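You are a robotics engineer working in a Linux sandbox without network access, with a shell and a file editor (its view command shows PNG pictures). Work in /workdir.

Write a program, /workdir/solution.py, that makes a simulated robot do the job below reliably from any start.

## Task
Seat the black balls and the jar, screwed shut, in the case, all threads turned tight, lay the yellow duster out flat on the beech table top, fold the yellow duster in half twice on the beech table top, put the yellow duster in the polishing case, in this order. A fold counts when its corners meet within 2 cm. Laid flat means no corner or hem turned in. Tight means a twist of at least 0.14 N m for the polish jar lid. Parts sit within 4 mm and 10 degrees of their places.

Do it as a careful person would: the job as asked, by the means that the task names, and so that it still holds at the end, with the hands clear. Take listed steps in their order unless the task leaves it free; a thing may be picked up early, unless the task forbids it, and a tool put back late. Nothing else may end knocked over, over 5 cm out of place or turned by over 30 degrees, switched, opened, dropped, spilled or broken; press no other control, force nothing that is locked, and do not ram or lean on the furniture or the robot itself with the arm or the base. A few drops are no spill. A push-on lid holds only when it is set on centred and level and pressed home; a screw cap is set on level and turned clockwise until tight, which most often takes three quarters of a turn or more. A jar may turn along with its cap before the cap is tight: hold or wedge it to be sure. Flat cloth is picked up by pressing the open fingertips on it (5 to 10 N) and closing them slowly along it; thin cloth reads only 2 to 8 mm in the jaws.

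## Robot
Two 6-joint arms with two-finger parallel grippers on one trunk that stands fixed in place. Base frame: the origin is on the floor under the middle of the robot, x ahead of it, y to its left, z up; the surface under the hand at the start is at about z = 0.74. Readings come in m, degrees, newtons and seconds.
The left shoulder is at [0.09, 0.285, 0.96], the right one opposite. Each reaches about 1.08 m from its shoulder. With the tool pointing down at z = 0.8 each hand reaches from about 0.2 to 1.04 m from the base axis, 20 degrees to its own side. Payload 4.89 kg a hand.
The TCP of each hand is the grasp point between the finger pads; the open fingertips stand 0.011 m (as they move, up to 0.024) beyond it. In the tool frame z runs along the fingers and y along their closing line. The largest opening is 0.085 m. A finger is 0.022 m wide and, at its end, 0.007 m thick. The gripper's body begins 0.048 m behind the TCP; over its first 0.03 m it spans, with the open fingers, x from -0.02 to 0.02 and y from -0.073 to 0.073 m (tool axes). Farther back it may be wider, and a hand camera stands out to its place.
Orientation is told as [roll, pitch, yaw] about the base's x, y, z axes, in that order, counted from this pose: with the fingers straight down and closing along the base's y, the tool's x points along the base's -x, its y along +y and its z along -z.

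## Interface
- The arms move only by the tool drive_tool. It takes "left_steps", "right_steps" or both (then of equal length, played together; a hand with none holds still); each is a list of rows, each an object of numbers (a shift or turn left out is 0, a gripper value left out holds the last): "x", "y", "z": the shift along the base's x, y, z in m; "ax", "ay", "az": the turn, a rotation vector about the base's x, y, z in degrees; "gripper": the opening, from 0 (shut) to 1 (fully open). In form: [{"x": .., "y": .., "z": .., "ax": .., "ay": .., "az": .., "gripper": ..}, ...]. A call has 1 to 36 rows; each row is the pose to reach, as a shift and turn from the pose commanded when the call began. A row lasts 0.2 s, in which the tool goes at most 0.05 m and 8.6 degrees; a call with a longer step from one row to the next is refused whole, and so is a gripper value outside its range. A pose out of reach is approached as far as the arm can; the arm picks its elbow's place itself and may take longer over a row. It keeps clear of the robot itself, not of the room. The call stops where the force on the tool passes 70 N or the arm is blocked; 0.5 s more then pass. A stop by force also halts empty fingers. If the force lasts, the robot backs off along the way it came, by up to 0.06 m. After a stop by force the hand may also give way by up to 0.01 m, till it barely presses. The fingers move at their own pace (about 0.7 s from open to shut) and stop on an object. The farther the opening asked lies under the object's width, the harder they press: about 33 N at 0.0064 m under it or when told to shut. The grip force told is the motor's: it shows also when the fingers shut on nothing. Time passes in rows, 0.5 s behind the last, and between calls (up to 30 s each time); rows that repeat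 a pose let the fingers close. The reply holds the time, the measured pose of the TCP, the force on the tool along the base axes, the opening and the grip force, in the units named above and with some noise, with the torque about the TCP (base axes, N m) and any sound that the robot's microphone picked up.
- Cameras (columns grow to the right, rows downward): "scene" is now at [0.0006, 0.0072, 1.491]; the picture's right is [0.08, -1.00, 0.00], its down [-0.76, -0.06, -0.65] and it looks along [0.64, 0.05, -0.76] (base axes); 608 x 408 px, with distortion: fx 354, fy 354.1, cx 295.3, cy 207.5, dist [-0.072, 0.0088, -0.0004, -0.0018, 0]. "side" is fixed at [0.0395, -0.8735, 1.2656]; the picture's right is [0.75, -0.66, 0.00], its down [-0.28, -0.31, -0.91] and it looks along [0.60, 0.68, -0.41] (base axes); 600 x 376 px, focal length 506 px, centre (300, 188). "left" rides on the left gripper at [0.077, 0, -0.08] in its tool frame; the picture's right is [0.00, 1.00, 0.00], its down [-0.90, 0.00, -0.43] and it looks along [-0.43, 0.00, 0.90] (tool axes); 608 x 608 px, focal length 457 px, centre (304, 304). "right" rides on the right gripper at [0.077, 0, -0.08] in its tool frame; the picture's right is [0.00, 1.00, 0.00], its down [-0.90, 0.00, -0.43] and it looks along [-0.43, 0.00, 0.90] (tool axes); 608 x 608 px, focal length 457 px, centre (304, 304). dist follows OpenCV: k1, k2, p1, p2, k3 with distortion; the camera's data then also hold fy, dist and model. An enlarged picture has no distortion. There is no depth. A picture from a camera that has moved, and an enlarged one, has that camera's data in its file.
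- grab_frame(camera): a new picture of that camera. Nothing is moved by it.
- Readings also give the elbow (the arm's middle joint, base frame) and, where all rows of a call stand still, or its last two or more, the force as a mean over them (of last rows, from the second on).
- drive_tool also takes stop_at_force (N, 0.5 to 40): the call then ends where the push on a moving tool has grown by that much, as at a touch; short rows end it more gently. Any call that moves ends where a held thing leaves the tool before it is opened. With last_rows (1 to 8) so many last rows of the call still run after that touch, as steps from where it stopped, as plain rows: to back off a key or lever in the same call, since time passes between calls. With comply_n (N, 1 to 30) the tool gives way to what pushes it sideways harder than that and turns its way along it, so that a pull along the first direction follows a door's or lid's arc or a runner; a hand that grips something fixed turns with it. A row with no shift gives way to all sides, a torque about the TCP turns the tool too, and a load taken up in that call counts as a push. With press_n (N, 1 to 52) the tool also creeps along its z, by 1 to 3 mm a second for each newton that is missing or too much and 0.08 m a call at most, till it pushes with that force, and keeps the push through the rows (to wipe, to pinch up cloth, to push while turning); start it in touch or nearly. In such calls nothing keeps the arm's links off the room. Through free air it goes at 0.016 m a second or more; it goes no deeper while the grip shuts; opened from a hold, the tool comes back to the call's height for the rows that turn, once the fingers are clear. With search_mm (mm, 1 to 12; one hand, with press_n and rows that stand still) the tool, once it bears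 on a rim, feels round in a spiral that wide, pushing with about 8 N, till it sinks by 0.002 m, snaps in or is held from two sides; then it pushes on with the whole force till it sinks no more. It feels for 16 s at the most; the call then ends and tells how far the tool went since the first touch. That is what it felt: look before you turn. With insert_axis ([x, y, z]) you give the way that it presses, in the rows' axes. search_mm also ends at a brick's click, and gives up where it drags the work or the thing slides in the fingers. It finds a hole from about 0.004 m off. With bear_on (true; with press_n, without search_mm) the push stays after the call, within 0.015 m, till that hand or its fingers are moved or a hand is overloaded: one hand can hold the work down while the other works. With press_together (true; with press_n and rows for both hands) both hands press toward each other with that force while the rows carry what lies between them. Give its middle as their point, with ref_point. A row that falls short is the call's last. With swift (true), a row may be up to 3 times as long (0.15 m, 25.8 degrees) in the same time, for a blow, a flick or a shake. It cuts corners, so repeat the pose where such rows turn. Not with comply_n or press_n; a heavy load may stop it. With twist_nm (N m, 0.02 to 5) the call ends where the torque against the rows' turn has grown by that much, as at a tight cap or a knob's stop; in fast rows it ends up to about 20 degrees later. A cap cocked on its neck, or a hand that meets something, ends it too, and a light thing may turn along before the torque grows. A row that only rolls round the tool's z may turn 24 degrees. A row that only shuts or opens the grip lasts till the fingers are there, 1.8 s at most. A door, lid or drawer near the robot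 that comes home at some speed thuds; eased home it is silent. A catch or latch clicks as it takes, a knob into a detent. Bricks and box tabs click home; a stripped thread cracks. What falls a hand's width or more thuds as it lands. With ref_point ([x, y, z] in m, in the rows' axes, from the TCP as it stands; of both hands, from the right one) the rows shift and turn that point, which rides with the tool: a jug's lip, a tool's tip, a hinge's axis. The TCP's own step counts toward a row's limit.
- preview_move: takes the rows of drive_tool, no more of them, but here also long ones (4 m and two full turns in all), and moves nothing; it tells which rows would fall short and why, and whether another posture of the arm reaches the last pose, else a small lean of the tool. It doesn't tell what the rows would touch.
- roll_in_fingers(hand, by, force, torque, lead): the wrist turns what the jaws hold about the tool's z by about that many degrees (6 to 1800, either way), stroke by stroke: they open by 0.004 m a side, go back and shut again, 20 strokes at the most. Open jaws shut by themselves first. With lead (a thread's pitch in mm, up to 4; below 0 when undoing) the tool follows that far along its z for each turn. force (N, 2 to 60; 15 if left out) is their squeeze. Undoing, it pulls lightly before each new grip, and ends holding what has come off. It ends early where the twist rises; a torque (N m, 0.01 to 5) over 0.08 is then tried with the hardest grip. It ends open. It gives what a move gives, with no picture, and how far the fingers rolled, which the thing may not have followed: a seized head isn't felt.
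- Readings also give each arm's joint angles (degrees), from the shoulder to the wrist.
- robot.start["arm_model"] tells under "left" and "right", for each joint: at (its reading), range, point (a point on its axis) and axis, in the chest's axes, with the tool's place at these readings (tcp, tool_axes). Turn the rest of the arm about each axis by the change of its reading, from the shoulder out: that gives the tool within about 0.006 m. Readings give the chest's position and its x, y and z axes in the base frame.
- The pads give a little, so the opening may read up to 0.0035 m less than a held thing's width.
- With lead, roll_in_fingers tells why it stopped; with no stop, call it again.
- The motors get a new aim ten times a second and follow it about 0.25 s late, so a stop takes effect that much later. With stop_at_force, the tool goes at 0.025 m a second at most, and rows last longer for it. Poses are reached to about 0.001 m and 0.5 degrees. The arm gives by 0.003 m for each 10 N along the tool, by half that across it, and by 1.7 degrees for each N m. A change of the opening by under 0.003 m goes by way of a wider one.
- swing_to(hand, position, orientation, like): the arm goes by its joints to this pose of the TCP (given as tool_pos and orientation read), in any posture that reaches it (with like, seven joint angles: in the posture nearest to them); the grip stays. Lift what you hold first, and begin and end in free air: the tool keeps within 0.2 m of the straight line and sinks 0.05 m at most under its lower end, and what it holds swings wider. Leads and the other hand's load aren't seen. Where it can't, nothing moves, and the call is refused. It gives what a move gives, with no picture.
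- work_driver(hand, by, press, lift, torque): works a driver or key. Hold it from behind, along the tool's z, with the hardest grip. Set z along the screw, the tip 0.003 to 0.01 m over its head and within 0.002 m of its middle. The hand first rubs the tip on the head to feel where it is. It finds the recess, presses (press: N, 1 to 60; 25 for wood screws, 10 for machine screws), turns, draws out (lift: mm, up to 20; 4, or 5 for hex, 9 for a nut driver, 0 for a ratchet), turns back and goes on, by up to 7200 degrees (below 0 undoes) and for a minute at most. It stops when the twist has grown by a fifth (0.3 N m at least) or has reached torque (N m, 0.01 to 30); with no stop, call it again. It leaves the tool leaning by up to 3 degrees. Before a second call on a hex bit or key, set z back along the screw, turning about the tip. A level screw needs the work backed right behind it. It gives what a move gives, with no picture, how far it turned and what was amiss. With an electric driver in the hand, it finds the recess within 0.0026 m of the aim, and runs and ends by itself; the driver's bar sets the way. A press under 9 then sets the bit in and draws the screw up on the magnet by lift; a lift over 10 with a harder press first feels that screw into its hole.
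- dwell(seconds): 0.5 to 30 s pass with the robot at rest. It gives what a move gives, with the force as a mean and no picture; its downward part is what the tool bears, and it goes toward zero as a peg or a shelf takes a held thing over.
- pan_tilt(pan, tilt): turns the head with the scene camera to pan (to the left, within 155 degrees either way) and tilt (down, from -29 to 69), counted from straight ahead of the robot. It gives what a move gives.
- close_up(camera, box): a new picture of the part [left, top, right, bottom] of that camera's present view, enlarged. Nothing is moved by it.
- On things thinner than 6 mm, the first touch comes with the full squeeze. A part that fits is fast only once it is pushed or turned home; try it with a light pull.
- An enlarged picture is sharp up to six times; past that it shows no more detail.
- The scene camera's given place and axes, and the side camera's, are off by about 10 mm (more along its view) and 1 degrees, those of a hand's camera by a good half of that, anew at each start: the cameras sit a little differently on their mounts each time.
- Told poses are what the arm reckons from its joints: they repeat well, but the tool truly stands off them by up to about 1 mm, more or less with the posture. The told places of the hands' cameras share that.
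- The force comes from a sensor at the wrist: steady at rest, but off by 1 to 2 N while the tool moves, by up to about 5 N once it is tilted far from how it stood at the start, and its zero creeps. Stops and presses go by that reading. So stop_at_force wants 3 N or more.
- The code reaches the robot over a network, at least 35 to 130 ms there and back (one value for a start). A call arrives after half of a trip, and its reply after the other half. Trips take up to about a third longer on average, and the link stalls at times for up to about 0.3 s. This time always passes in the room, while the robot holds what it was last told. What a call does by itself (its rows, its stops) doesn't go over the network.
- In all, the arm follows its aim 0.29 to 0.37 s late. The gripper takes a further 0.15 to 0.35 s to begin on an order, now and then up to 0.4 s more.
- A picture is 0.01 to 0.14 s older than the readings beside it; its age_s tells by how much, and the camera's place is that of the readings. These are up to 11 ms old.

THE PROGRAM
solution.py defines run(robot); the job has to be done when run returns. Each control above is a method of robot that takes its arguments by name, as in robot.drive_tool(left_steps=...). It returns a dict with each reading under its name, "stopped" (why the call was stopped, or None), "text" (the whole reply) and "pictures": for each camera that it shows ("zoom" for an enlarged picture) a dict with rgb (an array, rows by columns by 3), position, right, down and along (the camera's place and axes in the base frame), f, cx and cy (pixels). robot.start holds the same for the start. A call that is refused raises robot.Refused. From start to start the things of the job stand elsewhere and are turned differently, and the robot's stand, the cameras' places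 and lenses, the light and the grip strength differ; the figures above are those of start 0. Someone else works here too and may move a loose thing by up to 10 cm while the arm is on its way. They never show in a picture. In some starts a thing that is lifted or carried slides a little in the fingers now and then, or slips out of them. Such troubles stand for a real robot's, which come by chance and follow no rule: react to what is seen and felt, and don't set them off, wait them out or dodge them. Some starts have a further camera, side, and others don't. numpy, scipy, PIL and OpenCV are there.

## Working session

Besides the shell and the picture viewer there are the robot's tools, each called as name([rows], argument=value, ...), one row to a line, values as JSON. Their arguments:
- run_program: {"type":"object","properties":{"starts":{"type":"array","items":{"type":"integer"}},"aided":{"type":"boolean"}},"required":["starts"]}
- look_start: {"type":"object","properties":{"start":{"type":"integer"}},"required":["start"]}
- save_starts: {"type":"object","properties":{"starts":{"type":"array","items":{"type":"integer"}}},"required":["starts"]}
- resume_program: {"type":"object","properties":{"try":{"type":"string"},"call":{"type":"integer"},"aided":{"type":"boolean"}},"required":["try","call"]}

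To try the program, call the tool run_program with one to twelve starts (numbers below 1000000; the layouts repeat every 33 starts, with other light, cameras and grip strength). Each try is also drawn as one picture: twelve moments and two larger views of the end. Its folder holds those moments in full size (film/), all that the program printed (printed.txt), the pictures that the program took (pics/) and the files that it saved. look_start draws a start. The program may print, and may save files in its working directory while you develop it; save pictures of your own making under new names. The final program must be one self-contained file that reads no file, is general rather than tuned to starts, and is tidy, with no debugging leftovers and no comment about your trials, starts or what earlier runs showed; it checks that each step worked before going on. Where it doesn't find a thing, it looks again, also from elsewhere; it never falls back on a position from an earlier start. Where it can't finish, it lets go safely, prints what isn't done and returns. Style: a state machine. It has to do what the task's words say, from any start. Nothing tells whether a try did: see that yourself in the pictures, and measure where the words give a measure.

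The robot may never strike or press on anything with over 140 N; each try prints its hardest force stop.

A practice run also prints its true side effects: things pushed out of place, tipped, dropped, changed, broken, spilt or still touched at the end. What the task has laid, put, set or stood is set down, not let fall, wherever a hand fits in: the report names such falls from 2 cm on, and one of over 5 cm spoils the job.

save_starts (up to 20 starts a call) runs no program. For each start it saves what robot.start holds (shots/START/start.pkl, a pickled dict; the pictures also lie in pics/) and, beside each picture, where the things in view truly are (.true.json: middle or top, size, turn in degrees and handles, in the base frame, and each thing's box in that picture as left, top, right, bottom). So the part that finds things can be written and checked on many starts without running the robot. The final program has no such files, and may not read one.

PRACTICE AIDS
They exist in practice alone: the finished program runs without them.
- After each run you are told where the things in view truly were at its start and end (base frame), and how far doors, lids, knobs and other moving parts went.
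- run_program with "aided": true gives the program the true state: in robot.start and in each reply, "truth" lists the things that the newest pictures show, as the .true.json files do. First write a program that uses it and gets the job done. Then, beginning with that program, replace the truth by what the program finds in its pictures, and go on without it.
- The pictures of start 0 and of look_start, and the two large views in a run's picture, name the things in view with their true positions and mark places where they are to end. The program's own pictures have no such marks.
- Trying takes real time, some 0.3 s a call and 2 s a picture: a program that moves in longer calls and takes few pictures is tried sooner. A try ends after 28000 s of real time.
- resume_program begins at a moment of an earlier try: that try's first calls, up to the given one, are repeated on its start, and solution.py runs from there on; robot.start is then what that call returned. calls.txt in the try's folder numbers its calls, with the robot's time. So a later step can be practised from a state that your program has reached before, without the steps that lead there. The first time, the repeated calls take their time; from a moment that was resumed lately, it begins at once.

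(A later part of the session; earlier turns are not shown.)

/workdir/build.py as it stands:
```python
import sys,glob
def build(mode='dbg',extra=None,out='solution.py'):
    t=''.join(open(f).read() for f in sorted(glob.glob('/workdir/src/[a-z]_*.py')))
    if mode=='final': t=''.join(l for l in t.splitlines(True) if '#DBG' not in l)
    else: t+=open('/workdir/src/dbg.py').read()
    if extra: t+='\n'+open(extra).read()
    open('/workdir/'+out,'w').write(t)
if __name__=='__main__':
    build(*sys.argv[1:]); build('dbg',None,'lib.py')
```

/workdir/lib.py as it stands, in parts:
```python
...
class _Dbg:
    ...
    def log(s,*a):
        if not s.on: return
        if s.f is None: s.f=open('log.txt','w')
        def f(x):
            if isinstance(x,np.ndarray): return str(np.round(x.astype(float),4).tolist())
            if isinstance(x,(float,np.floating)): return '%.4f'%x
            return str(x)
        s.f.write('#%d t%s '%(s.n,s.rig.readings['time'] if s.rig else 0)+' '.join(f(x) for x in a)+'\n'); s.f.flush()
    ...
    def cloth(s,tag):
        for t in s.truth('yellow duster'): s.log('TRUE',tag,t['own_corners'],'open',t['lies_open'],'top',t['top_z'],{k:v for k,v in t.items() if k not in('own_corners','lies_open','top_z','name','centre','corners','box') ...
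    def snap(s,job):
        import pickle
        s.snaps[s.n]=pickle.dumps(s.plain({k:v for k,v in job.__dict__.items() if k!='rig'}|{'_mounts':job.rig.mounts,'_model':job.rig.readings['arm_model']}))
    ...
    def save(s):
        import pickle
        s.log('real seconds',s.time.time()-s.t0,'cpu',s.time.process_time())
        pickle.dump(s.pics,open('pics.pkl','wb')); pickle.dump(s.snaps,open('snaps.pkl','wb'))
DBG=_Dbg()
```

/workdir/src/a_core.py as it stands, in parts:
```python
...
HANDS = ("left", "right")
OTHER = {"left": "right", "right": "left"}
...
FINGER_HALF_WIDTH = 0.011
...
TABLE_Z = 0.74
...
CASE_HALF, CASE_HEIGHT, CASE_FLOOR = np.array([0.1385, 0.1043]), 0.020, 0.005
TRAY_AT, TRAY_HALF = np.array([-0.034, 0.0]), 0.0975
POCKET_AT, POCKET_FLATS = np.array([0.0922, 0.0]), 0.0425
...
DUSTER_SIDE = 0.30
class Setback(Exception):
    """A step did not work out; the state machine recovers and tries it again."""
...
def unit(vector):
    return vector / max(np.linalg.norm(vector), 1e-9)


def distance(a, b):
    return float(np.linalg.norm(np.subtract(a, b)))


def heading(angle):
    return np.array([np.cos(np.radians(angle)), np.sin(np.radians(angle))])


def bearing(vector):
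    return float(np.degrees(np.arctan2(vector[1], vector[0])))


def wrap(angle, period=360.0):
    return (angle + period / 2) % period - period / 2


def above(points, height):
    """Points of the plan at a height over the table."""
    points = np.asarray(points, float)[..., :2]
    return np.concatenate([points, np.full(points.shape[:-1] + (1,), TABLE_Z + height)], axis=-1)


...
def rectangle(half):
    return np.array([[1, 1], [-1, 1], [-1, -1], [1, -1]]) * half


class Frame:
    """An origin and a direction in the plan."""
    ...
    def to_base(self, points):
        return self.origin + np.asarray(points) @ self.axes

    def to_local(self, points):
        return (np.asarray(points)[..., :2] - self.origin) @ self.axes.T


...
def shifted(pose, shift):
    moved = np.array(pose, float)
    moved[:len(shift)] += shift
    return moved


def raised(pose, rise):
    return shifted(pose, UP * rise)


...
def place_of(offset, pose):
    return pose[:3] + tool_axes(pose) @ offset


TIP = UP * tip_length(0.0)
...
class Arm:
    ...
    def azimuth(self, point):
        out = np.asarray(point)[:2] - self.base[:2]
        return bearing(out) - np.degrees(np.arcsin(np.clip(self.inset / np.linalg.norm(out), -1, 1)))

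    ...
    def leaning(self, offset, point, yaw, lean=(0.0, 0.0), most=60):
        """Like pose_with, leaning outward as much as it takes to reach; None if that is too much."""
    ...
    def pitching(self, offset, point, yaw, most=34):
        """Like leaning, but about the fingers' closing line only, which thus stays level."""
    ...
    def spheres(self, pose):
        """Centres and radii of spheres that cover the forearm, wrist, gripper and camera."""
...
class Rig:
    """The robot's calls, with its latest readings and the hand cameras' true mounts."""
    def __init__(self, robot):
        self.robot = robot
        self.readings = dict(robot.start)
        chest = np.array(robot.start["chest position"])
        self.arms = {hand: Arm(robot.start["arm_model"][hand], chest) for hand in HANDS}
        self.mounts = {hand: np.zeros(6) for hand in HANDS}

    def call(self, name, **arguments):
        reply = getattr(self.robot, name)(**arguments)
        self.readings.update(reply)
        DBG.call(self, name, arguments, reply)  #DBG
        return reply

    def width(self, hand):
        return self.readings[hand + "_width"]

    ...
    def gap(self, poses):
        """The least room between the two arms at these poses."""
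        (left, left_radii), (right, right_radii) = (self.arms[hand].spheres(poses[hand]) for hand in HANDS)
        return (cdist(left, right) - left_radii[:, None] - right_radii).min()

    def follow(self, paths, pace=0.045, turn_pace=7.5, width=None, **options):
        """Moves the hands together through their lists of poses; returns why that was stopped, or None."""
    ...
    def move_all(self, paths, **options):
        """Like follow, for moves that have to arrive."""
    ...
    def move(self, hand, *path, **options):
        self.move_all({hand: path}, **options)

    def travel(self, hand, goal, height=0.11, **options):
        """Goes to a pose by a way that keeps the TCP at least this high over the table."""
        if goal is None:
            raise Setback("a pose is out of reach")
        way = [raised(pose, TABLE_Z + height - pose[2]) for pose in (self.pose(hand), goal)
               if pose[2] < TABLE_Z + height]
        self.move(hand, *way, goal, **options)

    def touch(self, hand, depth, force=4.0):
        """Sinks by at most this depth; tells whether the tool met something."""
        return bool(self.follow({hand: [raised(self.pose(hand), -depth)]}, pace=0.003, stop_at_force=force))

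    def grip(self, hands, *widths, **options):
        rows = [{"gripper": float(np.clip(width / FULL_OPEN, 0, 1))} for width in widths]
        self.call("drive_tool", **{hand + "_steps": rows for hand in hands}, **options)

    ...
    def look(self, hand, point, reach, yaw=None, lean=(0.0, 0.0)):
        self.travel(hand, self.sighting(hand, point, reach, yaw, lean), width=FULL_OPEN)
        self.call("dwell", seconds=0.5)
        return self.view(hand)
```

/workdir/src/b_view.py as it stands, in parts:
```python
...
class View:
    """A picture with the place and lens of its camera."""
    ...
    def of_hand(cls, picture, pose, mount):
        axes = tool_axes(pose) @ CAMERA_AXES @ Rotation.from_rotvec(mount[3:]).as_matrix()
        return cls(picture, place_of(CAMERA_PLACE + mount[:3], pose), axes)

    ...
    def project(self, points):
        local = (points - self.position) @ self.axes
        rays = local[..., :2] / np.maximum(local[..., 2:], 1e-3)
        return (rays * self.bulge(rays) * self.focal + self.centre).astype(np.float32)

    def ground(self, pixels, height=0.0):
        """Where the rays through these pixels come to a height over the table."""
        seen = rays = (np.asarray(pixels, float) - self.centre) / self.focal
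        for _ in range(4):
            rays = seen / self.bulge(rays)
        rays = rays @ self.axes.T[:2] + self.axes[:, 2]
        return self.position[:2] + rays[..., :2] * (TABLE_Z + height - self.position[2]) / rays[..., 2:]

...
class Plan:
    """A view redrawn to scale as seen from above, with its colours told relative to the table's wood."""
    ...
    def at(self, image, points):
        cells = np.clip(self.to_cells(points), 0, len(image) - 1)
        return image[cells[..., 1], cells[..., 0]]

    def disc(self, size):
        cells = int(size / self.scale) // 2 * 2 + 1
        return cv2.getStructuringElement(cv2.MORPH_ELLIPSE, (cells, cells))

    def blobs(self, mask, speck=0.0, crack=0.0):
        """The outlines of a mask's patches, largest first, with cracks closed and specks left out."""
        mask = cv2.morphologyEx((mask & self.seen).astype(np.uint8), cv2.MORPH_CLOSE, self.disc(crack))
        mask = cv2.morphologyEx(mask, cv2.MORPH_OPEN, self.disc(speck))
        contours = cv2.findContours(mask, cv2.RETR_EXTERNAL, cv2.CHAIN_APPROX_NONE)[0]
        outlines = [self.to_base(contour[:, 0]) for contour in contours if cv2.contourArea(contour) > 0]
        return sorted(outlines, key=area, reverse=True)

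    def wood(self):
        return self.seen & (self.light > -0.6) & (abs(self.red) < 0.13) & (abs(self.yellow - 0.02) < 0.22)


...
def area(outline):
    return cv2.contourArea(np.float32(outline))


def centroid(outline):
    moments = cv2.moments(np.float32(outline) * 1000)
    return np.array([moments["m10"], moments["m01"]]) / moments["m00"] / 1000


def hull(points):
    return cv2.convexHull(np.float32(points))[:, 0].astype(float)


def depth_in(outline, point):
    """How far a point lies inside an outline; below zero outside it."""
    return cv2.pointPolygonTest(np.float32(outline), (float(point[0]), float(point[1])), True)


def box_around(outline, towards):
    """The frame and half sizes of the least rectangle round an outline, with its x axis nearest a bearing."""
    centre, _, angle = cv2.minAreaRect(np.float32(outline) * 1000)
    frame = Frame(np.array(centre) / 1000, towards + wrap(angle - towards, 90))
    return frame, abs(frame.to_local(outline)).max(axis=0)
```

View /workdir/tmp/m.png

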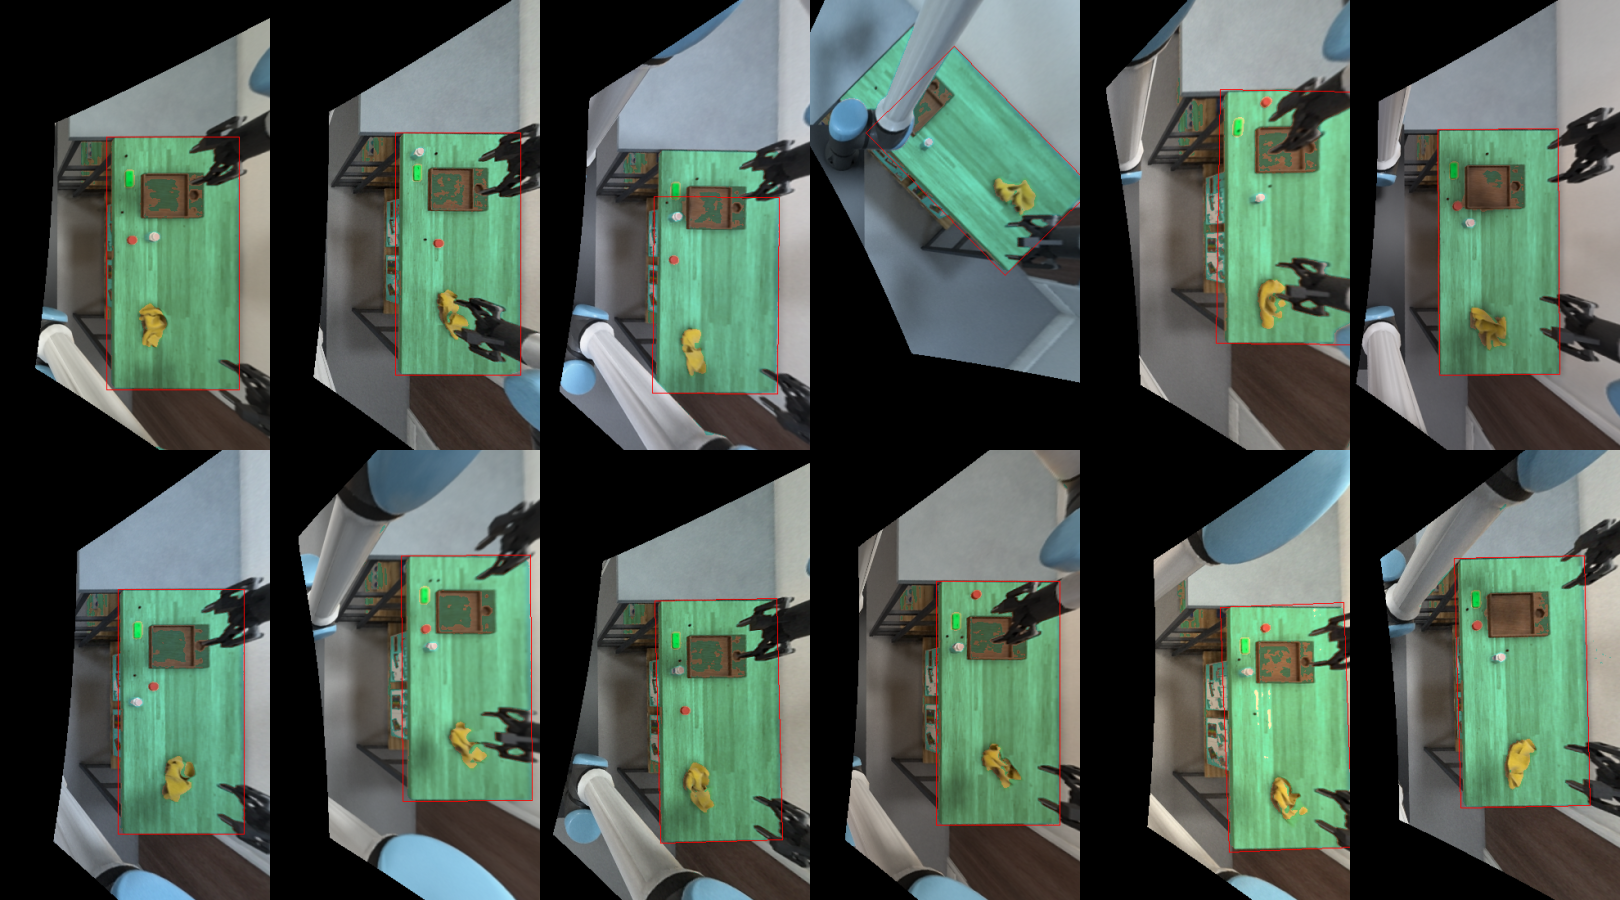

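```bash
cd /workdir && python3 - <<'E'
import re
p='src/a_core.py';t=open(p).read()
t=t.replace('''        way = [raised(pose, TABLE_Z + height - pose[2]) for pose in (self.pose(hand), goal)
               if pose[2] < TABLE_Z + height]
        self.move(hand, *way, goal, **options)
''','''        other = OTHER[hand]
        if any(self.gap({hand: pose, other: self.pose(other)}) < 0.06
               for pose in np.linspace(self.pose(hand), goal, 8)[1:]):
            self.park(other)
        self.move(hand, *self.way_to(hand, goal, height), **options)

    def way_to(self, hand, goal, height):
        ends = self.pose(hand), goal
        return [raised(pose, max(TABLE_Z + height - pose[2], 0.0)) for pose in ends] + [goal]

    def park(self, hand):
        """Draws a hand back to its own side, out of the other's way and view."""
        arm = self.arms[hand]
        place = above(arm.base[:2] + 0.45 * heading(self.facing + (20 if hand == "left" else -20)), 0.35)
        if distance(self.pose(hand)[:3], place) > 0.03:
            self.move(hand, *self.way_to(hand, np.r_[place, arm.azimuth(place), 0, 0], 0.11))
''')
t=t.replace('''        self.mounts = {hand: np.zeros(6) for hand in HANDS}
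''','''        self.mounts = {hand: np.zeros(6) for hand in HANDS}
        self.facing = 0.0
''')
open(p,'w').write(t)
E
cat > src/c_find.py <<'E'

# ---------------------------------------------------------------- camera mounts and the table

def wood_grain(view, centre):
    plan = Plan(view, centre, 0.24, 0.0008)
    grain = cv2.GaussianBlur(plan.light, (0, 0), 0.8) - cv2.GaussianBlur(plan.light, (0, 0), 6)
    bare = cv2.morphologyEx((plan.wood() & (plan.red < 0.08)).astype(np.uint8), cv2.MORPH_CLOSE, plan.disc(0.008))
    return plan, grain, cv2.erode(bare, np.ones((41, 41), np.uint8))


def grain_matches(first, second, search, half=16):
    """The pixels at which two views show the same marks in the wood."""
    (plan, grain, bare), (other_plan, other_grain, other_bare) = first, second
    edge = half + search
    shared = np.pad((bare & other_bare)[edge:-edge, edge:-edge], edge)
    marks = cv2.goodFeaturesToTrack(grain, 50, 0.03, 15, mask=shared, blockSize=11)
    pairs = []
    for u, v in [] if marks is None else marks[:, 0].astype(int):
        fit = cv2.matchTemplate(other_grain[v - edge:v + edge + 1, u - edge:u + edge + 1],
                                grain[v - half:v + half + 1, u - half:u + half + 1], cv2.TM_CCOEFF_NORMED)
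        _, peak, _, (a, b) = cv2.minMaxLoc(fit)
        if peak > 0.65 and min(a, b) > 0 and max(a, b) < 2 * search:
            before, after = np.array([fit[b, a - 1], fit[b - 1, a]]), np.array([fit[b, a + 1], fit[b + 1, a]])
            fraction = (before - after) / (before + after - 2 * peak - 1e-6) / 2
            pairs.append([(u, v), fraction + (u + a - search, v + b - search)])
    points = above(plan.to_base(np.reshape(pairs, (-1, 2, 2))), 0.0)
    return plan.view.project(points[:, 0]), other_plan.view.project(points[:, 1])


def find_mount(shots, centre):
    """The shift and turn of a hand camera that make its pictures of the table agree, or None."""
    mount = np.zeros(6)
    for search in (36, 10, 5):
        grains = [wood_grain(View.of_hand(picture, pose, mount), centre) for picture, pose in shots]
        matches = [(i, j, *grain_matches(grains[i], grains[j], search))
                   for i, j in itertools.combinations(range(len(shots)), 2)]

        def misfit(trial):
            views = [View.of_hand(picture, pose, trial) for picture, pose in shots]
            return np.concatenate([(views[i].ground(a) - views[j].ground(b)).ravel() for i, j, a, b in matches]
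                                  + [0.02 * trial]) * 1000

        for tolerance in (3.0, 0.5):
            mount = least_squares(misfit, mount, loss="cauchy", f_scale=tolerance, x_scale=0.01).x
    errors = abs(misfit(mount))
    DBG.log("mount", mount, len(errors), np.median(errors))  #DBG
    return mount if (errors < 0.6).sum() > max(80, 0.6 * len(errors)) else None


def find_table(views):
    """The frame (x away from the robot) and half sizes of as much table top as the views show, or None."""
    plans = [Plan(view, (0.5, 0.0), 1.2, 0.004) for view in views]
    blobs = plans[0].blobs(np.any([plan.wood() for plan in plans], axis=0), speck=0.05, whole=True)
    blobs = [blob for blob in blobs if area(blob) > 0.015 and cdist(blob[::4], blobs[0][::4]).min() < 0.25]
    if sum(map(area, blobs)) < 0.2:
        return None
    outline = hull(np.vstack(blobs))
    frame, half = box_around(outline, bearing(centroid(outline)))
    if half[0] > half[1]:
        frame, half = box_around(outline, frame.angle + 90 * np.sign(frame.axes[1] @ frame.origin))
    return frame, half

E
python3 - <<'E'
p='/workdir/src/b_view.py';t=open(p).read()
t=t.replace("(mask & self.seen).astype(np.uint8), cv2.MORPH_CLOSE","mask.astype(np.uint8), cv2.MORPH_CLOSE")
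open(p,'w').write(t)
p='/workdir/src/c_find.py';t=open(p).read()
t=t.replace(", whole=True","")
open(p,'w').write(t)
E
cat > src/e_duster.py <<'E'

# ---------------------------------------------------------------- the duster in pictures

Tip = namedtuple("Tip", "point inward angle merit")


def duster_mask(plan):
    tint = plan.yellow - plan.red
    possible = plan.seen & (plan.red > -0.25) & (plan.light > -2.0)
    surely = tint[possible & (tint > 0.28)]
    return possible & (tint > (np.clip(0.35 * np.median(surely), 0.14, 0.25) if len(surely) else 0.25))


def resampled(outline, step):
    closed = np.vstack([outline, outline[:1]])
    run = np.r_[0, np.cumsum(np.linalg.norm(np.diff(closed, axis=0), axis=1))]
    marks = np.arange(0, run[-1], step)
    return np.c_[np.interp(marks, run, closed[:, 0]), np.interp(marks, run, closed[:, 1])]


def line_through(points):
    """The middle of a run of points, its direction from first to last, and their scatter about that line."""
    middle = points.mean(axis=0)
    _, spread, axes = np.linalg.svd(points - middle, full_matrices=False)
    return middle, axes[0] * np.sign(axes[0] @ (points[-1] - points[0])), spread[1] / np.sqrt(len(points))


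def crossing(first, second):
    along = np.linalg.lstsq(np.c_[first[1], -second[1]], second[0] - first[0], rcond=None)[0][0]
    return first[0] + along * first[1]


class Shape:
    """The outline of the duster as it lies."""

    def __init__(self, outline):
        self.outline = resampled(ndimage.gaussian_filter1d(outline, 1.0, axis=0, mode="wrap"), 0.001)
        self.centre = centroid(outline)
        self.cover = area(outline) / DUSTER_SIDE ** 2

    def run(self, index, first, last):
        return self.outline[(index + np.arange(first, last, np.sign(last - first))) % len(self.outline)]

    def tips(self):
        """The outline's points; the merit of each tells how much it looks like a corner of the cloth."""
        back, ahead = (np.roll(self.outline, shift, axis=0) - self.outline for shift in (12, -12))
        bend = np.linalg.norm(back + ahead, axis=1)
        tips = []
        for index in np.flatnonzero((bend > 0.006) & (bend == ndimage.maximum_filter1d(bend, 17, mode="wrap"))):
            point, inward = self.outline[index], unit(back[index] + ahead[index])
            if depth_in(self.outline, point + 0.004 * inward) > 0:
                sides = line_through(self.run(index, -4, -32)), line_through(self.run(index, 4, 32))
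                angle = np.degrees(np.arccos(np.clip(sides[0][1] @ sides[1][1], -1, 1)))
                flaws = [(angle - 88) / 16, distance(crossing(*sides), point) / 0.005,
                         (sides[0][2] + sides[1][2]) / 0.002]
                tips.append(Tip(point, inward, angle, 1 / (1 + np.sum(np.square(flaws)))))
        return tips

    def corners(self):
        """The corners of the four-sided figure that the outline's sides follow, anticlockwise."""
        frame, half = box_around(self.outline, 0.0)
        local = frame.to_local(self.outline) / half
        sides = []
        for angle in (0, 90, 180, 270):
            out, along = local @ heading(angle), abs(local @ heading(angle + 90))
            sides.append(line_through(self.outline[(out > along) & (along < 0.8)]))
        return np.array([crossing(sides[i], sides[(i + 1) % 4]) for i in range(4)])

    def is_flat(self):
        if self.cover < 0.9:
            return False
        corners = self.corners()
        dent = max(-depth_in(self.outline, point) for point in np.vstack([corners, resampled(corners, 0.01)]))
        DBG.log("flat?", self.cover, dent, np.linalg.norm(corners - np.roll(corners, 1, 0), axis=1))  #DBG
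        return dent < 0.009


def find_duster(view, centre, half=0.34, scale=0.001):
    """The duster's shape in a view and whether all of it shows, or None."""
    plan = Plan(view, centre, half, scale, height=0.002)
    blobs = plan.blobs(duster_mask(plan), speck=0.003, crack=0.003)
    if not blobs or area(blobs[0]) < 0.003:
        return None
    hidden = cv2.morphologyEx((~plan.seen | (plan.light < -0.7) & (plan.yellow < -0.12)).astype(np.uint8),
                              cv2.MORPH_OPEN, plan.disc(0.012))
    shape = Shape(blobs[0])
    shape.whole = plan.at(cv2.dilate(hidden, plan.disc(0.008)), shape.outline).sum() < 8
    return shape

E
cat > src/g_job.py <<'E'

# ---------------------------------------------------------------- the job

class Job:
    def __init__(self, robot):
        self.rig = Rig(robot)
        self.table = self.table_half = self.case = self.site = self.duster_at = None

    def locate_table(self):
        rig = self.rig
        found = find_table([View(rig.robot.start["pictures"]["scene"])])
        if found is None:
            raise Setback("the table is not in sight")
        self.table, self.table_half = found
        rig.facing = self.table.angle

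    def on_table(self, point, margin):
        """The nearest point that lies this far inside the table's edges."""
        limit = self.table_half - margin
        return self.table.to_base(np.clip(self.table.to_local(point), -limit, limit))

    def calibrate(self):
        rig = self.rig
        for hand in HANDS:
            arm = rig.arms[hand]
            spot = above(self.on_table(arm.base[:2] + 0.55 * unit(self.table.origin - arm.base[:2]), 0.14), 0.0)
            out = arm.azimuth(spot)
            shots = []
            for turn, reach, lean in ((0, 0.36, (0, 0)), (-75, 0.28, (0, 12)), (0, 0.27, (-15, 0)),
                                      (10, 0.30, (14, 0)), (75, 0.28, (0, -12))):
                view = rig.look(hand, spot, reach, out + turn, Frame((0, 0), out).to_base(lean))
                shots.append((view.picture, rig.pose(hand)))
            mount = find_mount(shots, spot)
            if mount is None:
                raise Setback(f"the {hand} camera's pictures do not agree")
            rig.mounts[hand] = mount

    def nearer_hand(self, point):
        return min(HANDS, key=lambda hand: distance(self.rig.arms[hand].base[:2], point[:2]))

    def overview(self, point, reach=0.5, hand=None):
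        hand = hand or self.nearer_hand(point)
        self.rig.park(OTHER[hand])
        return self.rig.look(hand, above(point, 0.0), reach)

    def survey(self):
        spots = self.table.to_base(np.array([[-0.25, 0.55], [-0.25, -0.05], [-0.25, -0.6]]) * self.table_half)
        self.views = [self.overview(spot, 0.55) for spot in spots]
        self.table, self.table_half = find_table(self.views)
        DBG.log("table", self.table.origin, self.table.angle, self.table_half)  #DBG

    def choose_site(self):
        """The place and direction for spreading the duster that both hands reach best."""
        arms, half = self.rig.arms, DUSTER_SIDE / 2
        case = self.case.to_base(rectangle(CASE_HALF))
        choices = []
        for depth, along, turn in itertools.product(np.arange(0.19, 0.32, 0.02), np.arange(-0.5, 0.5, 0.02),
                                                    (0, 90, -90)):
            site = Frame(self.table.to_base([depth - self.table_half[0], along]), self.table.angle + turn)
            if abs(along) > self.table_half[1] - 0.24 or -depth_in(case, site.origin) < half + (0.13 if turn else 0.06):
                continue
            corners = site.to_base(rectangle(half))
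            reaches = [distance(corner, arms[hand].base[:2])
                       for corner, hand in zip(corners, ("left", "left", "right", "right"))]
            room = min(-depth_in(case, site.origin), 0.27) + min(depth, 0.22)
            choices.append((max(max(reaches), 0.86) - 0.3 * room + 0.01 * max(reaches) + abs(site.angle) / 1000, site))
        return min(choices, key=lambda choice: choice[0])[1]

    def see_duster(self):
        for _ in range(3):
            shape = find_duster(self.overview(self.duster_at), self.duster_at)
            if shape is None:
                raise Setback("the duster is not in sight")
            moved, self.duster_at = distance(shape.centre, self.duster_at), shape.centre
            if shape.whole or moved < 0.03:
                break
        DBG.cloth("seen"); DBG.log("shape", shape.centre, shape.cover, shape.whole); DBG.pics[-1]["tag"] = "duster"  #DBG
        return shape

    def pinch_poses(self, hand, point, inward):
        """The ways in which a hand can pinch cloth at a point, each with its cost."""
        arm, ways = self.rig.arms[hand], []
        for turn in range(-180, 180, 15):
            yaw = arm.azimuth(point) + wrap(bearing(inward) + 90 + turn - arm.azimuth(point))
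            pose = arm.pitching(TIP, above(point, 0.0), yaw)
            if pose is not None:
                pitch = np.linalg.norm(pose[4:])
                ways.append((abs(wrap(turn, 180)) / 60 + pitch / 20 + (abs(yaw - arm.azimuth(point)) / 130) ** 3,
                             raised(pose, FINGER_HALF_WIDTH * np.sin(np.radians(pitch)))))
        return sorted(ways, key=lambda way: way[0])

    def pair_poses(self, tips, inset=0.013):
        """The best way to pinch two tips at once, as its cost and the hands' poses, or None."""
        rig, best = self.rig, None
        for left, right in (tips, tips[::-1]):
            swing = wrap(self.site.angle + 90 - bearing(left.point - right.point))
            if abs(swing) > 110:
                continue
            ways = [[(cost, pose) for cost, pose in self.pinch_poses(hand, tip.point + inset * tip.inward, tip.inward)
                     if abs(pose[3] + swing - rig.arms[hand].azimuth(self.site.origin)) < 135]
                    for hand, tip in zip(HANDS, (left, right))]
            for (cost, pose), (other_cost, other) in sorted(itertools.product(*ways), key=lambda w: w[0][0] + w[1][0]):
                poses = {"left": pose, "right": other}
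                if rig.gap(poses) > 0.025:
                    cost += other_cost + abs(swing) / 90
                    if best is None or cost < best[0]:
                        best = cost, poses
                    break
        return best

    def hover(self, poses, width, height=0.12):
        """Brings the hands over these poses."""
        rig = self.rig
        goals = {hand: raised(pose, TABLE_Z + height - pose[2]) for hand, pose in poses.items()}
        if len(goals) == 1:
            rig.travel(*goals.popitem(), width=width)
            return
        ways = zip(*(np.linspace(rig.pose(hand), goals[hand], 10) for hand in HANDS))
        if any(rig.gap(dict(zip(HANDS, both))) < 0.02 for both in ways):
            for hand in HANDS:
                rig.park(hand)
        rig.move_all({hand: rig.way_to(hand, goal, height) for hand, goal in goals.items()}, width=width)

    def pinch(self, poses, width=0.04, press=7):
        rig = self.rig
        self.hover(poses, width)
        rig.move_all({hand: [raised(pose, 0.018)] for hand, pose in poses.items()}, pace=0.025)
        for hand in poses:
            rig.touch(hand, 0.025)
        rig.grip(poses, *np.linspace(width, 0, 6), 0, press_n=press)
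        rig.follow({hand: [raised(rig.pose(hand), 0.006)] for hand in poses}, pace=0.002)
        rig.grip(poses, 0)
        rig.follow({hand: [raised(rig.pose(hand), 0.03)] for hand in poses}, pace=0.015)
        self.check_hold(poses)

    def check_hold(self, hands):
        for hand in hands:
            if self.rig.width(hand) < 0.0005:
                raise Setback(f"the {hand} hand has no hold of the duster")

    def carry(self, ways, pace=0.03):
        """Takes the pinching fingertips through lists of (point, yaw), leaning only as reach asks."""
        rig = self.rig
        rig.move_all({hand: [rig.arms[hand].leaning(TIP, point, yaw) for point, yaw in way]
                      for hand, way in ways.items()}, pace=pace)
        self.check_hold(ways)

    def release(self, hands, away):
        rig = self.rig
        rig.grip(hands, 0.035)
        rig.move_all({hand: [shifted(rig.pose(hand), np.r_[0.04 * away, 0.02]),
                             shifted(rig.pose(hand), np.r_[0.04 * away, 0.08])] for hand in hands}, pace=0.02) if 0 else None
        rig.follow({hand: [shifted(rig.pose(hand), np.r_[0.03 * away, 0.015]),
                           shifted(rig.pose(hand), np.r_[0.03 * away, 0.08])] for hand in hands}, pace=0.02)

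    def draw_out(self, tip):
        """Hangs the duster from one tip and trails it over the site, which bares its other corners."""
        rig = self.rig
        point = tip.point + 0.012 * tip.inward
        _, hand, pose = min(((cost + (hand != self.nearer_hand(self.site.origin)), hand, pose) for hand in HANDS
                             for cost, pose in self.pinch_poses(hand, point, tip.inward)), key=lambda way: way[0])
        self.pinch({hand: pose})
        way = self.table.axes[1] * np.sign(self.table.axes[1] @ (self.site.origin - self.case.origin))
        start, end, yaw = self.site.origin - 0.16 * way, self.site.origin + 0.25 * way, pose[3]
        self.carry({hand: [(above((point + self.duster_at) / 2, 0.25), yaw), (above(self.site.origin, 0.44), yaw),
                           (above(start, 0.44), yaw)]}, pace=0.04)
        self.carry({hand: [(above(start, 0.40), yaw), (above(end - 0.05 * way, 0.035), yaw), (above(end, 0.008), yaw)]})
        self.release([hand], way)
        self.duster_at = end - 0.19 * way

    def spread_from(self, poses):
        """Lifts the duster by two tips and trails it onto the site."""
        rig, site = self.rig, self.site
        left, right = (place_of(TIP, poses[hand])[:2] for hand in HANDS)
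        first, span = Frame((left + right) / 2, site.angle + wrap(bearing(left - right) - 90 - site.angle)), distance(left, right)
        sense = -np.sign(first.to_local(self.duster_at)[0])

        def stations(*stops):
            return {hand: [(above(Frame(middle, angle).to_base([0, side * span / 2]), height),
                            poses[hand][3] + angle - first.angle) for middle, angle, height in stops]
                    for hand, side in zip(HANDS, (1, -1))}

        self.pinch(poses)
        start, end = site.to_base([-0.21 * sense, 0]), site.to_base([0.14 * sense, 0])
        over = (first.origin + self.duster_at) / 2
        self.carry(stations((over, first.angle, 0.22),
                            *[(over + (start - over) * part, first.angle + (site.angle - first.angle) * part, 0.36)
                              for part in np.linspace(0, 1, 9)]), pace=0.04)
        DBG.tag = "hang"; rig.call("grab_frame", camera="scene"); DBG.cloth("hang"); DBG.tag = ""  #DBG
        self.carry(stations((start, site.angle, 0.31), (site.to_base([0.09 * sense, 0]), site.angle, 0.04),
                            (end, site.angle, 0.008)))
        self.release(HANDS, sense * site.axes[0])
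        self.duster_at = site.origin

    def spread_duster(self):
        shape = self.see_duster()
        if shape.is_flat():
            return True
        tips = shape.tips()
        choices = []
        for a, b in itertools.combinations(tips, 2) if shape.cover > 0.31 else ():
            span = distance(a.point, b.point)
            across = Frame(a.point, bearing(b.point - a.point)).to_local(shape.outline)[:, 1]
            if 0.15 < span < 0.315:
                choices.append((a.merit + b.merit + 3 * min(span, 0.28) - 12 * min(across.max(), -across.min()), a, b))
        for merit, a, b in sorted(choices, key=lambda choice: -choice[0])[:4]:
            way = self.pair_poses((a, b))
            if way and merit > 1.0:
                DBG.log("PAIR", merit, a.point, a.merit, b.point, b.merit, way[0]); DBG.pics[-1]["picks"] = [a.point, b.point]  #DBG
                self.spread_from(way[1])
                return False
        tip = max(tips, key=lambda tip: tip.merit + 6 * distance(tip.point, shape.centre))
        DBG.log("SINGLE", tip.point, tip.merit); DBG.pics[-1]["picks"] = [tip.point]  #DBG
        self.draw_out(tip)
        return False

    def let_go(self):
        rig = self.rig
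        holding = [hand for hand in HANDS if rig.width(hand) < 0.02]
        if holding:
            rig.follow({hand: [raised(rig.pose(hand), TABLE_Z + 0.07 - rig.pose(hand)[2])] for hand in holding}, pace=0.03)
            self.release(holding, np.zeros(2))

E
cat > exp/e3.py <<'E'
def run(robot):
    j=Job(robot); rig=j.rig; DBG.rig=rig; DBG.on=True
    try:
        T=robot.start['truth']; get=lambda n,k='centre':[t for t in T if t['name']==n and k in t]
        j.locate_table(); DBG.tag='cal'; j.calibrate(); DBG.tag='survey'; j.survey(); del j.views
        c=get('polishing case','top')[0]; f=Frame(c['top'][:2],c['yaw']+90); j.case=Frame(f.to_base(-TRAY_AT),f.angle)
        DBG.tag='case'; rig.look('right',above(j.case.origin,.02),0.36); rig.look('right',above(j.case.to_base(POCKET_AT),.02),0.22)
        for n in ('black ball','polish jar','polish jar lid'):
            for t in get(n): DBG.tag=n; rig.look('right',np.array(t['centre']),0.2)
        DBG.tag=''
        j.site=j.choose_site(); DBG.log('site',j.site.origin,j.site.angle)
        j.duster_at=np.array(get('yellow duster')[0]['centre'][:2])
        for i in range(6):
            try:
                DBG.snap(j)
                if j.spread_duster(): print('FLAT after',i,'call',DBG.n); DBG.snap(j); break
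            except Setback as e:
                DBG.log('SETBACK',e); print(i,e); j.let_go()
    finally: DBG.save()
E
python3 build.py dbg exp/e3.py; cat > tmp/t2.py <<'E'
import sys;sys.path.insert(0,'.')
from lib import *
import pickle,json,time
class R: pass
for s in (0,10,13,17,23,31):
    r=R();r.start=pickle.load(open(f'shots/{s}/start.pkl','rb'))
    T=json.load(open(f'shots/{s}/pics/000_scene.true.json'))['things']; get=lambda n,k='centre':[t for t in T if t['name']==n and k in t]
    j=Job(r);j.locate_table();print(s,j.table.origin.round(3),round(j.table.angle,1),j.table_half.round(3))
    tt=get('beech table top','top')[0];j.table=Frame(tt['top'][:2],tt['yaw']-90);j.table_half=np.array([.287,.595])
    c=get('polishing case','top')[0]; f=Frame(c['top'][:2],c['yaw']+90); j.case=Frame(f.to_base(-TRAY_AT),f.angle)
    j.site=j.choose_site();print('  site',j.site.origin,j.site.angle)
    cs=j.site.to_base(rectangle(.15));tp=[Tip(c,unit(j.site.origin-c),90,1) for c in cs]
    for i in range(4):
        t0=time.time();w=j.pair_poses((tp[i],tp[i-1]));print('   ',i,w and (round(w[0],2),w[1]['left'].round(2).tolist(),w[1]['right'].round(2).tolist()),round(time.time()-t0,2))
    if s==0: print(j.rig.arms['left'].__dict__,j.rig.arms['left'].spheres(j.rig.pose('left'))[0][[0,6,8,9]],j.rig.arms['right'].spheres(j.rig.pose('right'))[0][[0,6,8,9]])
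E
python3 tmp/t2.py
```

```text
0 [0.744 0.086] -0.0 [0.324 0.618]
  site [0.666 0.14 ] 0.0
    0 (np.float64(0.05), [0.81, 0.28, 0.76, -45.0, 0.0, -0.0], [0.81, -0.0, 0.76, 45.0, 0.0, 0.0]) 0.01
    1 (np.float64(1.04), [0.81, 0.28, 0.76, -45.0, 0.0, -0.0], [0.53, 0.28, 0.76, 45.0, 0.0, 0.0]) 0.08
    2 (np.float64(0.23), [0.53, 0.28, 0.76, 45.0, 0.0, 0.0], [0.53, -0.0, 0.76, -45.0, 0.0, -0.0]) 0.01
    3 (np.float64(1.01), [0.53, -0.0, 0.76, -45.0, 0.0, -0.0], [0.81, -0.0, 0.76, 45.0, 0.0, 0.0]) 0.03
{'base': array([0.06  , 0.4201, 0.9601]), 'upper': np.float64(0.425041378777811), 'fore': np.float64(0.39210253837457165), 'inset': np.float64(-0.13402773), 'knuckle': np.float64(0.09997080000000001), 'tool': np.float64(0.24206081)} [[0.14739984 0.43965002 1.37559878]
 [0.50738314 0.52017283 1.24266081]
 [0.53664011 0.38937733 1.24266081]
 [0.6342     0.4112     1.24266081]] [[ 0.05717956 -0.42025658  1.38509265]
 [ 0.42968918 -0.37316086  1.27259008]
 [ 0.41288469 -0.24024361  1.27259008]
 [ 0.5121     -0.2277      1.27259008]]
10 [ 0.654 -0.493] -44.4 [0.303 0.593]
  site [ 0.71840559 -0.33641569] 45.0
    0 (np.float64(0.31), [0.72, -0.14, 0.76, 0.0, 0.0, 0.0], [0.92, -0.34, 0.76, -90.0, -0.0, -0.0]) 0.01
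    1 (np.float64(1.28), [0.72, -0.14, 0.76, 0.0, 0.0, 0.0], [0.52, -0.34, 0.76, -90.0, 0.0, -0.0]) 0.07
    2 (np.float64(0.03), [0.52, -0.34, 0.76, -90.0, -0.0, -0.0], [0.72, -0.54, 0.76, -0.0, 0.0, -0.0]) 0.01
    3 None 0.13
13 [ 0.909 -0.139] 0.8 [0.335 0.619]
  site [7.96000000e-01 5.55111512e-16] 0.0
    0 (np.float64(0.44), [0.94, 0.14, 0.76, -45.0, 2.83, -2.83], [0.94, -0.14, 0.76, 45.0, 2.83, 2.83]) 0.04
    1 (np.float64(1.22), [0.94, 0.14, 0.76, -45.0, 2.83, -2.83], [0.66, 0.14, 0.76, 45.0, 0.0, 0.0]) 0.09
    2 (np.float64(0.18), [0.66, 0.14, 0.76, 45.0, 0.0, 0.0], [0.66, -0.14, 0.76, -45.0, 0.0, -0.0]) 0.01
    3 (np.float64(1.22), [0.66, -0.14, 0.76, -45.0, 0.0, -0.0], [0.94, -0.14, 0.76, 45.0, 2.83, 2.83]) 0.09
17 [0.626 0.031] -0.4 [0.296 0.599]
  site [0.586 0.09 ] 0.0
    0 (np.float64(0.04), [0.73, 0.23, 0.76, -45.0, 0.0, -0.0], [0.73, -0.05, 0.76, 45.0, 0.0, 0.0]) 0.02
    1 (np.float64(1.03), [0.73, 0.23, 0.76, -45.0, 0.0, -0.0], [0.45, 0.23, 0.76, 45.0, 0.0, 0.0]) 0.07
    2 (np.float64(0.25), [0.45, 0.23, 0.76, 45.0, 0.0, 0.0], [0.45, -0.05, 0.76, -45.0, 0.0, -0.0]) 0.02
    3 (np.float64(1.01), [0.45, -0.05, 0.76, -45.0, 0.0, -0.0], [0.73, -0.05, 0.76, 45.0, 0.0, 0.0]) 0.03
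23 [0.73 0.18] -0.0 [0.302 0.596]
  site [0.646 0.18 ] 0.0
    0 (np.float64(0.05), [0.79, 0.32, 0.76, -45.0, 0.0, -0.0], [0.79, 0.04, 0.76, 45.0, 0.0, 0.0]) 0.01
    1 (np.float64(1.05), [0.79, 0.32, 0.76, -45.0, 0.0, -0.0], [0.51, 0.32, 0.76, 45.0, 0.0, 0.0]) 0.08
    2 (np.float64(0.25), [0.51, 0.32, 0.76, 45.0, 0.0, 0.0], [0.51, 0.04, 0.76, -45.0, 0.0, -0.0]) 0.01
    3 (np.float64(1.01), [0.51, 0.04, 0.76, -45.0, 0.0, -0.0], [0.79, 0.04, 0.76, 45.0, 0.0, 0.0]) 0.03
31 [0.908 0.153] -2.2 [0.302 0.599]
  site [0.846 0.13 ] 0.0
    0 (np.float64(1.75), [0.98, 0.27, 0.77, -45.0, 5.66, -5.66], [0.98, -0.02, 0.77, 45.0, 18.38, 18.38]) 0.09
    1 (np.float64(1.84), [0.98, 0.27, 0.77, -45.0, 5.66, -5.66], [0.7, 0.27, 0.77, 45.0, 5.66, 5.66]) 0.13
    2 (np.float64(0.18), [0.71, 0.27, 0.76, 45.0, 0.0, 0.0], [0.71, -0.01, 0.76, -45.0, 0.0, -0.0]) 0.01
    3 (np.float64(2.32), [0.71, -0.01, 0.76, -45.0, 0.0, -0.0], [0.98, -0.02, 0.77, 45.0, 18.38, 18.38]) 0.13
```

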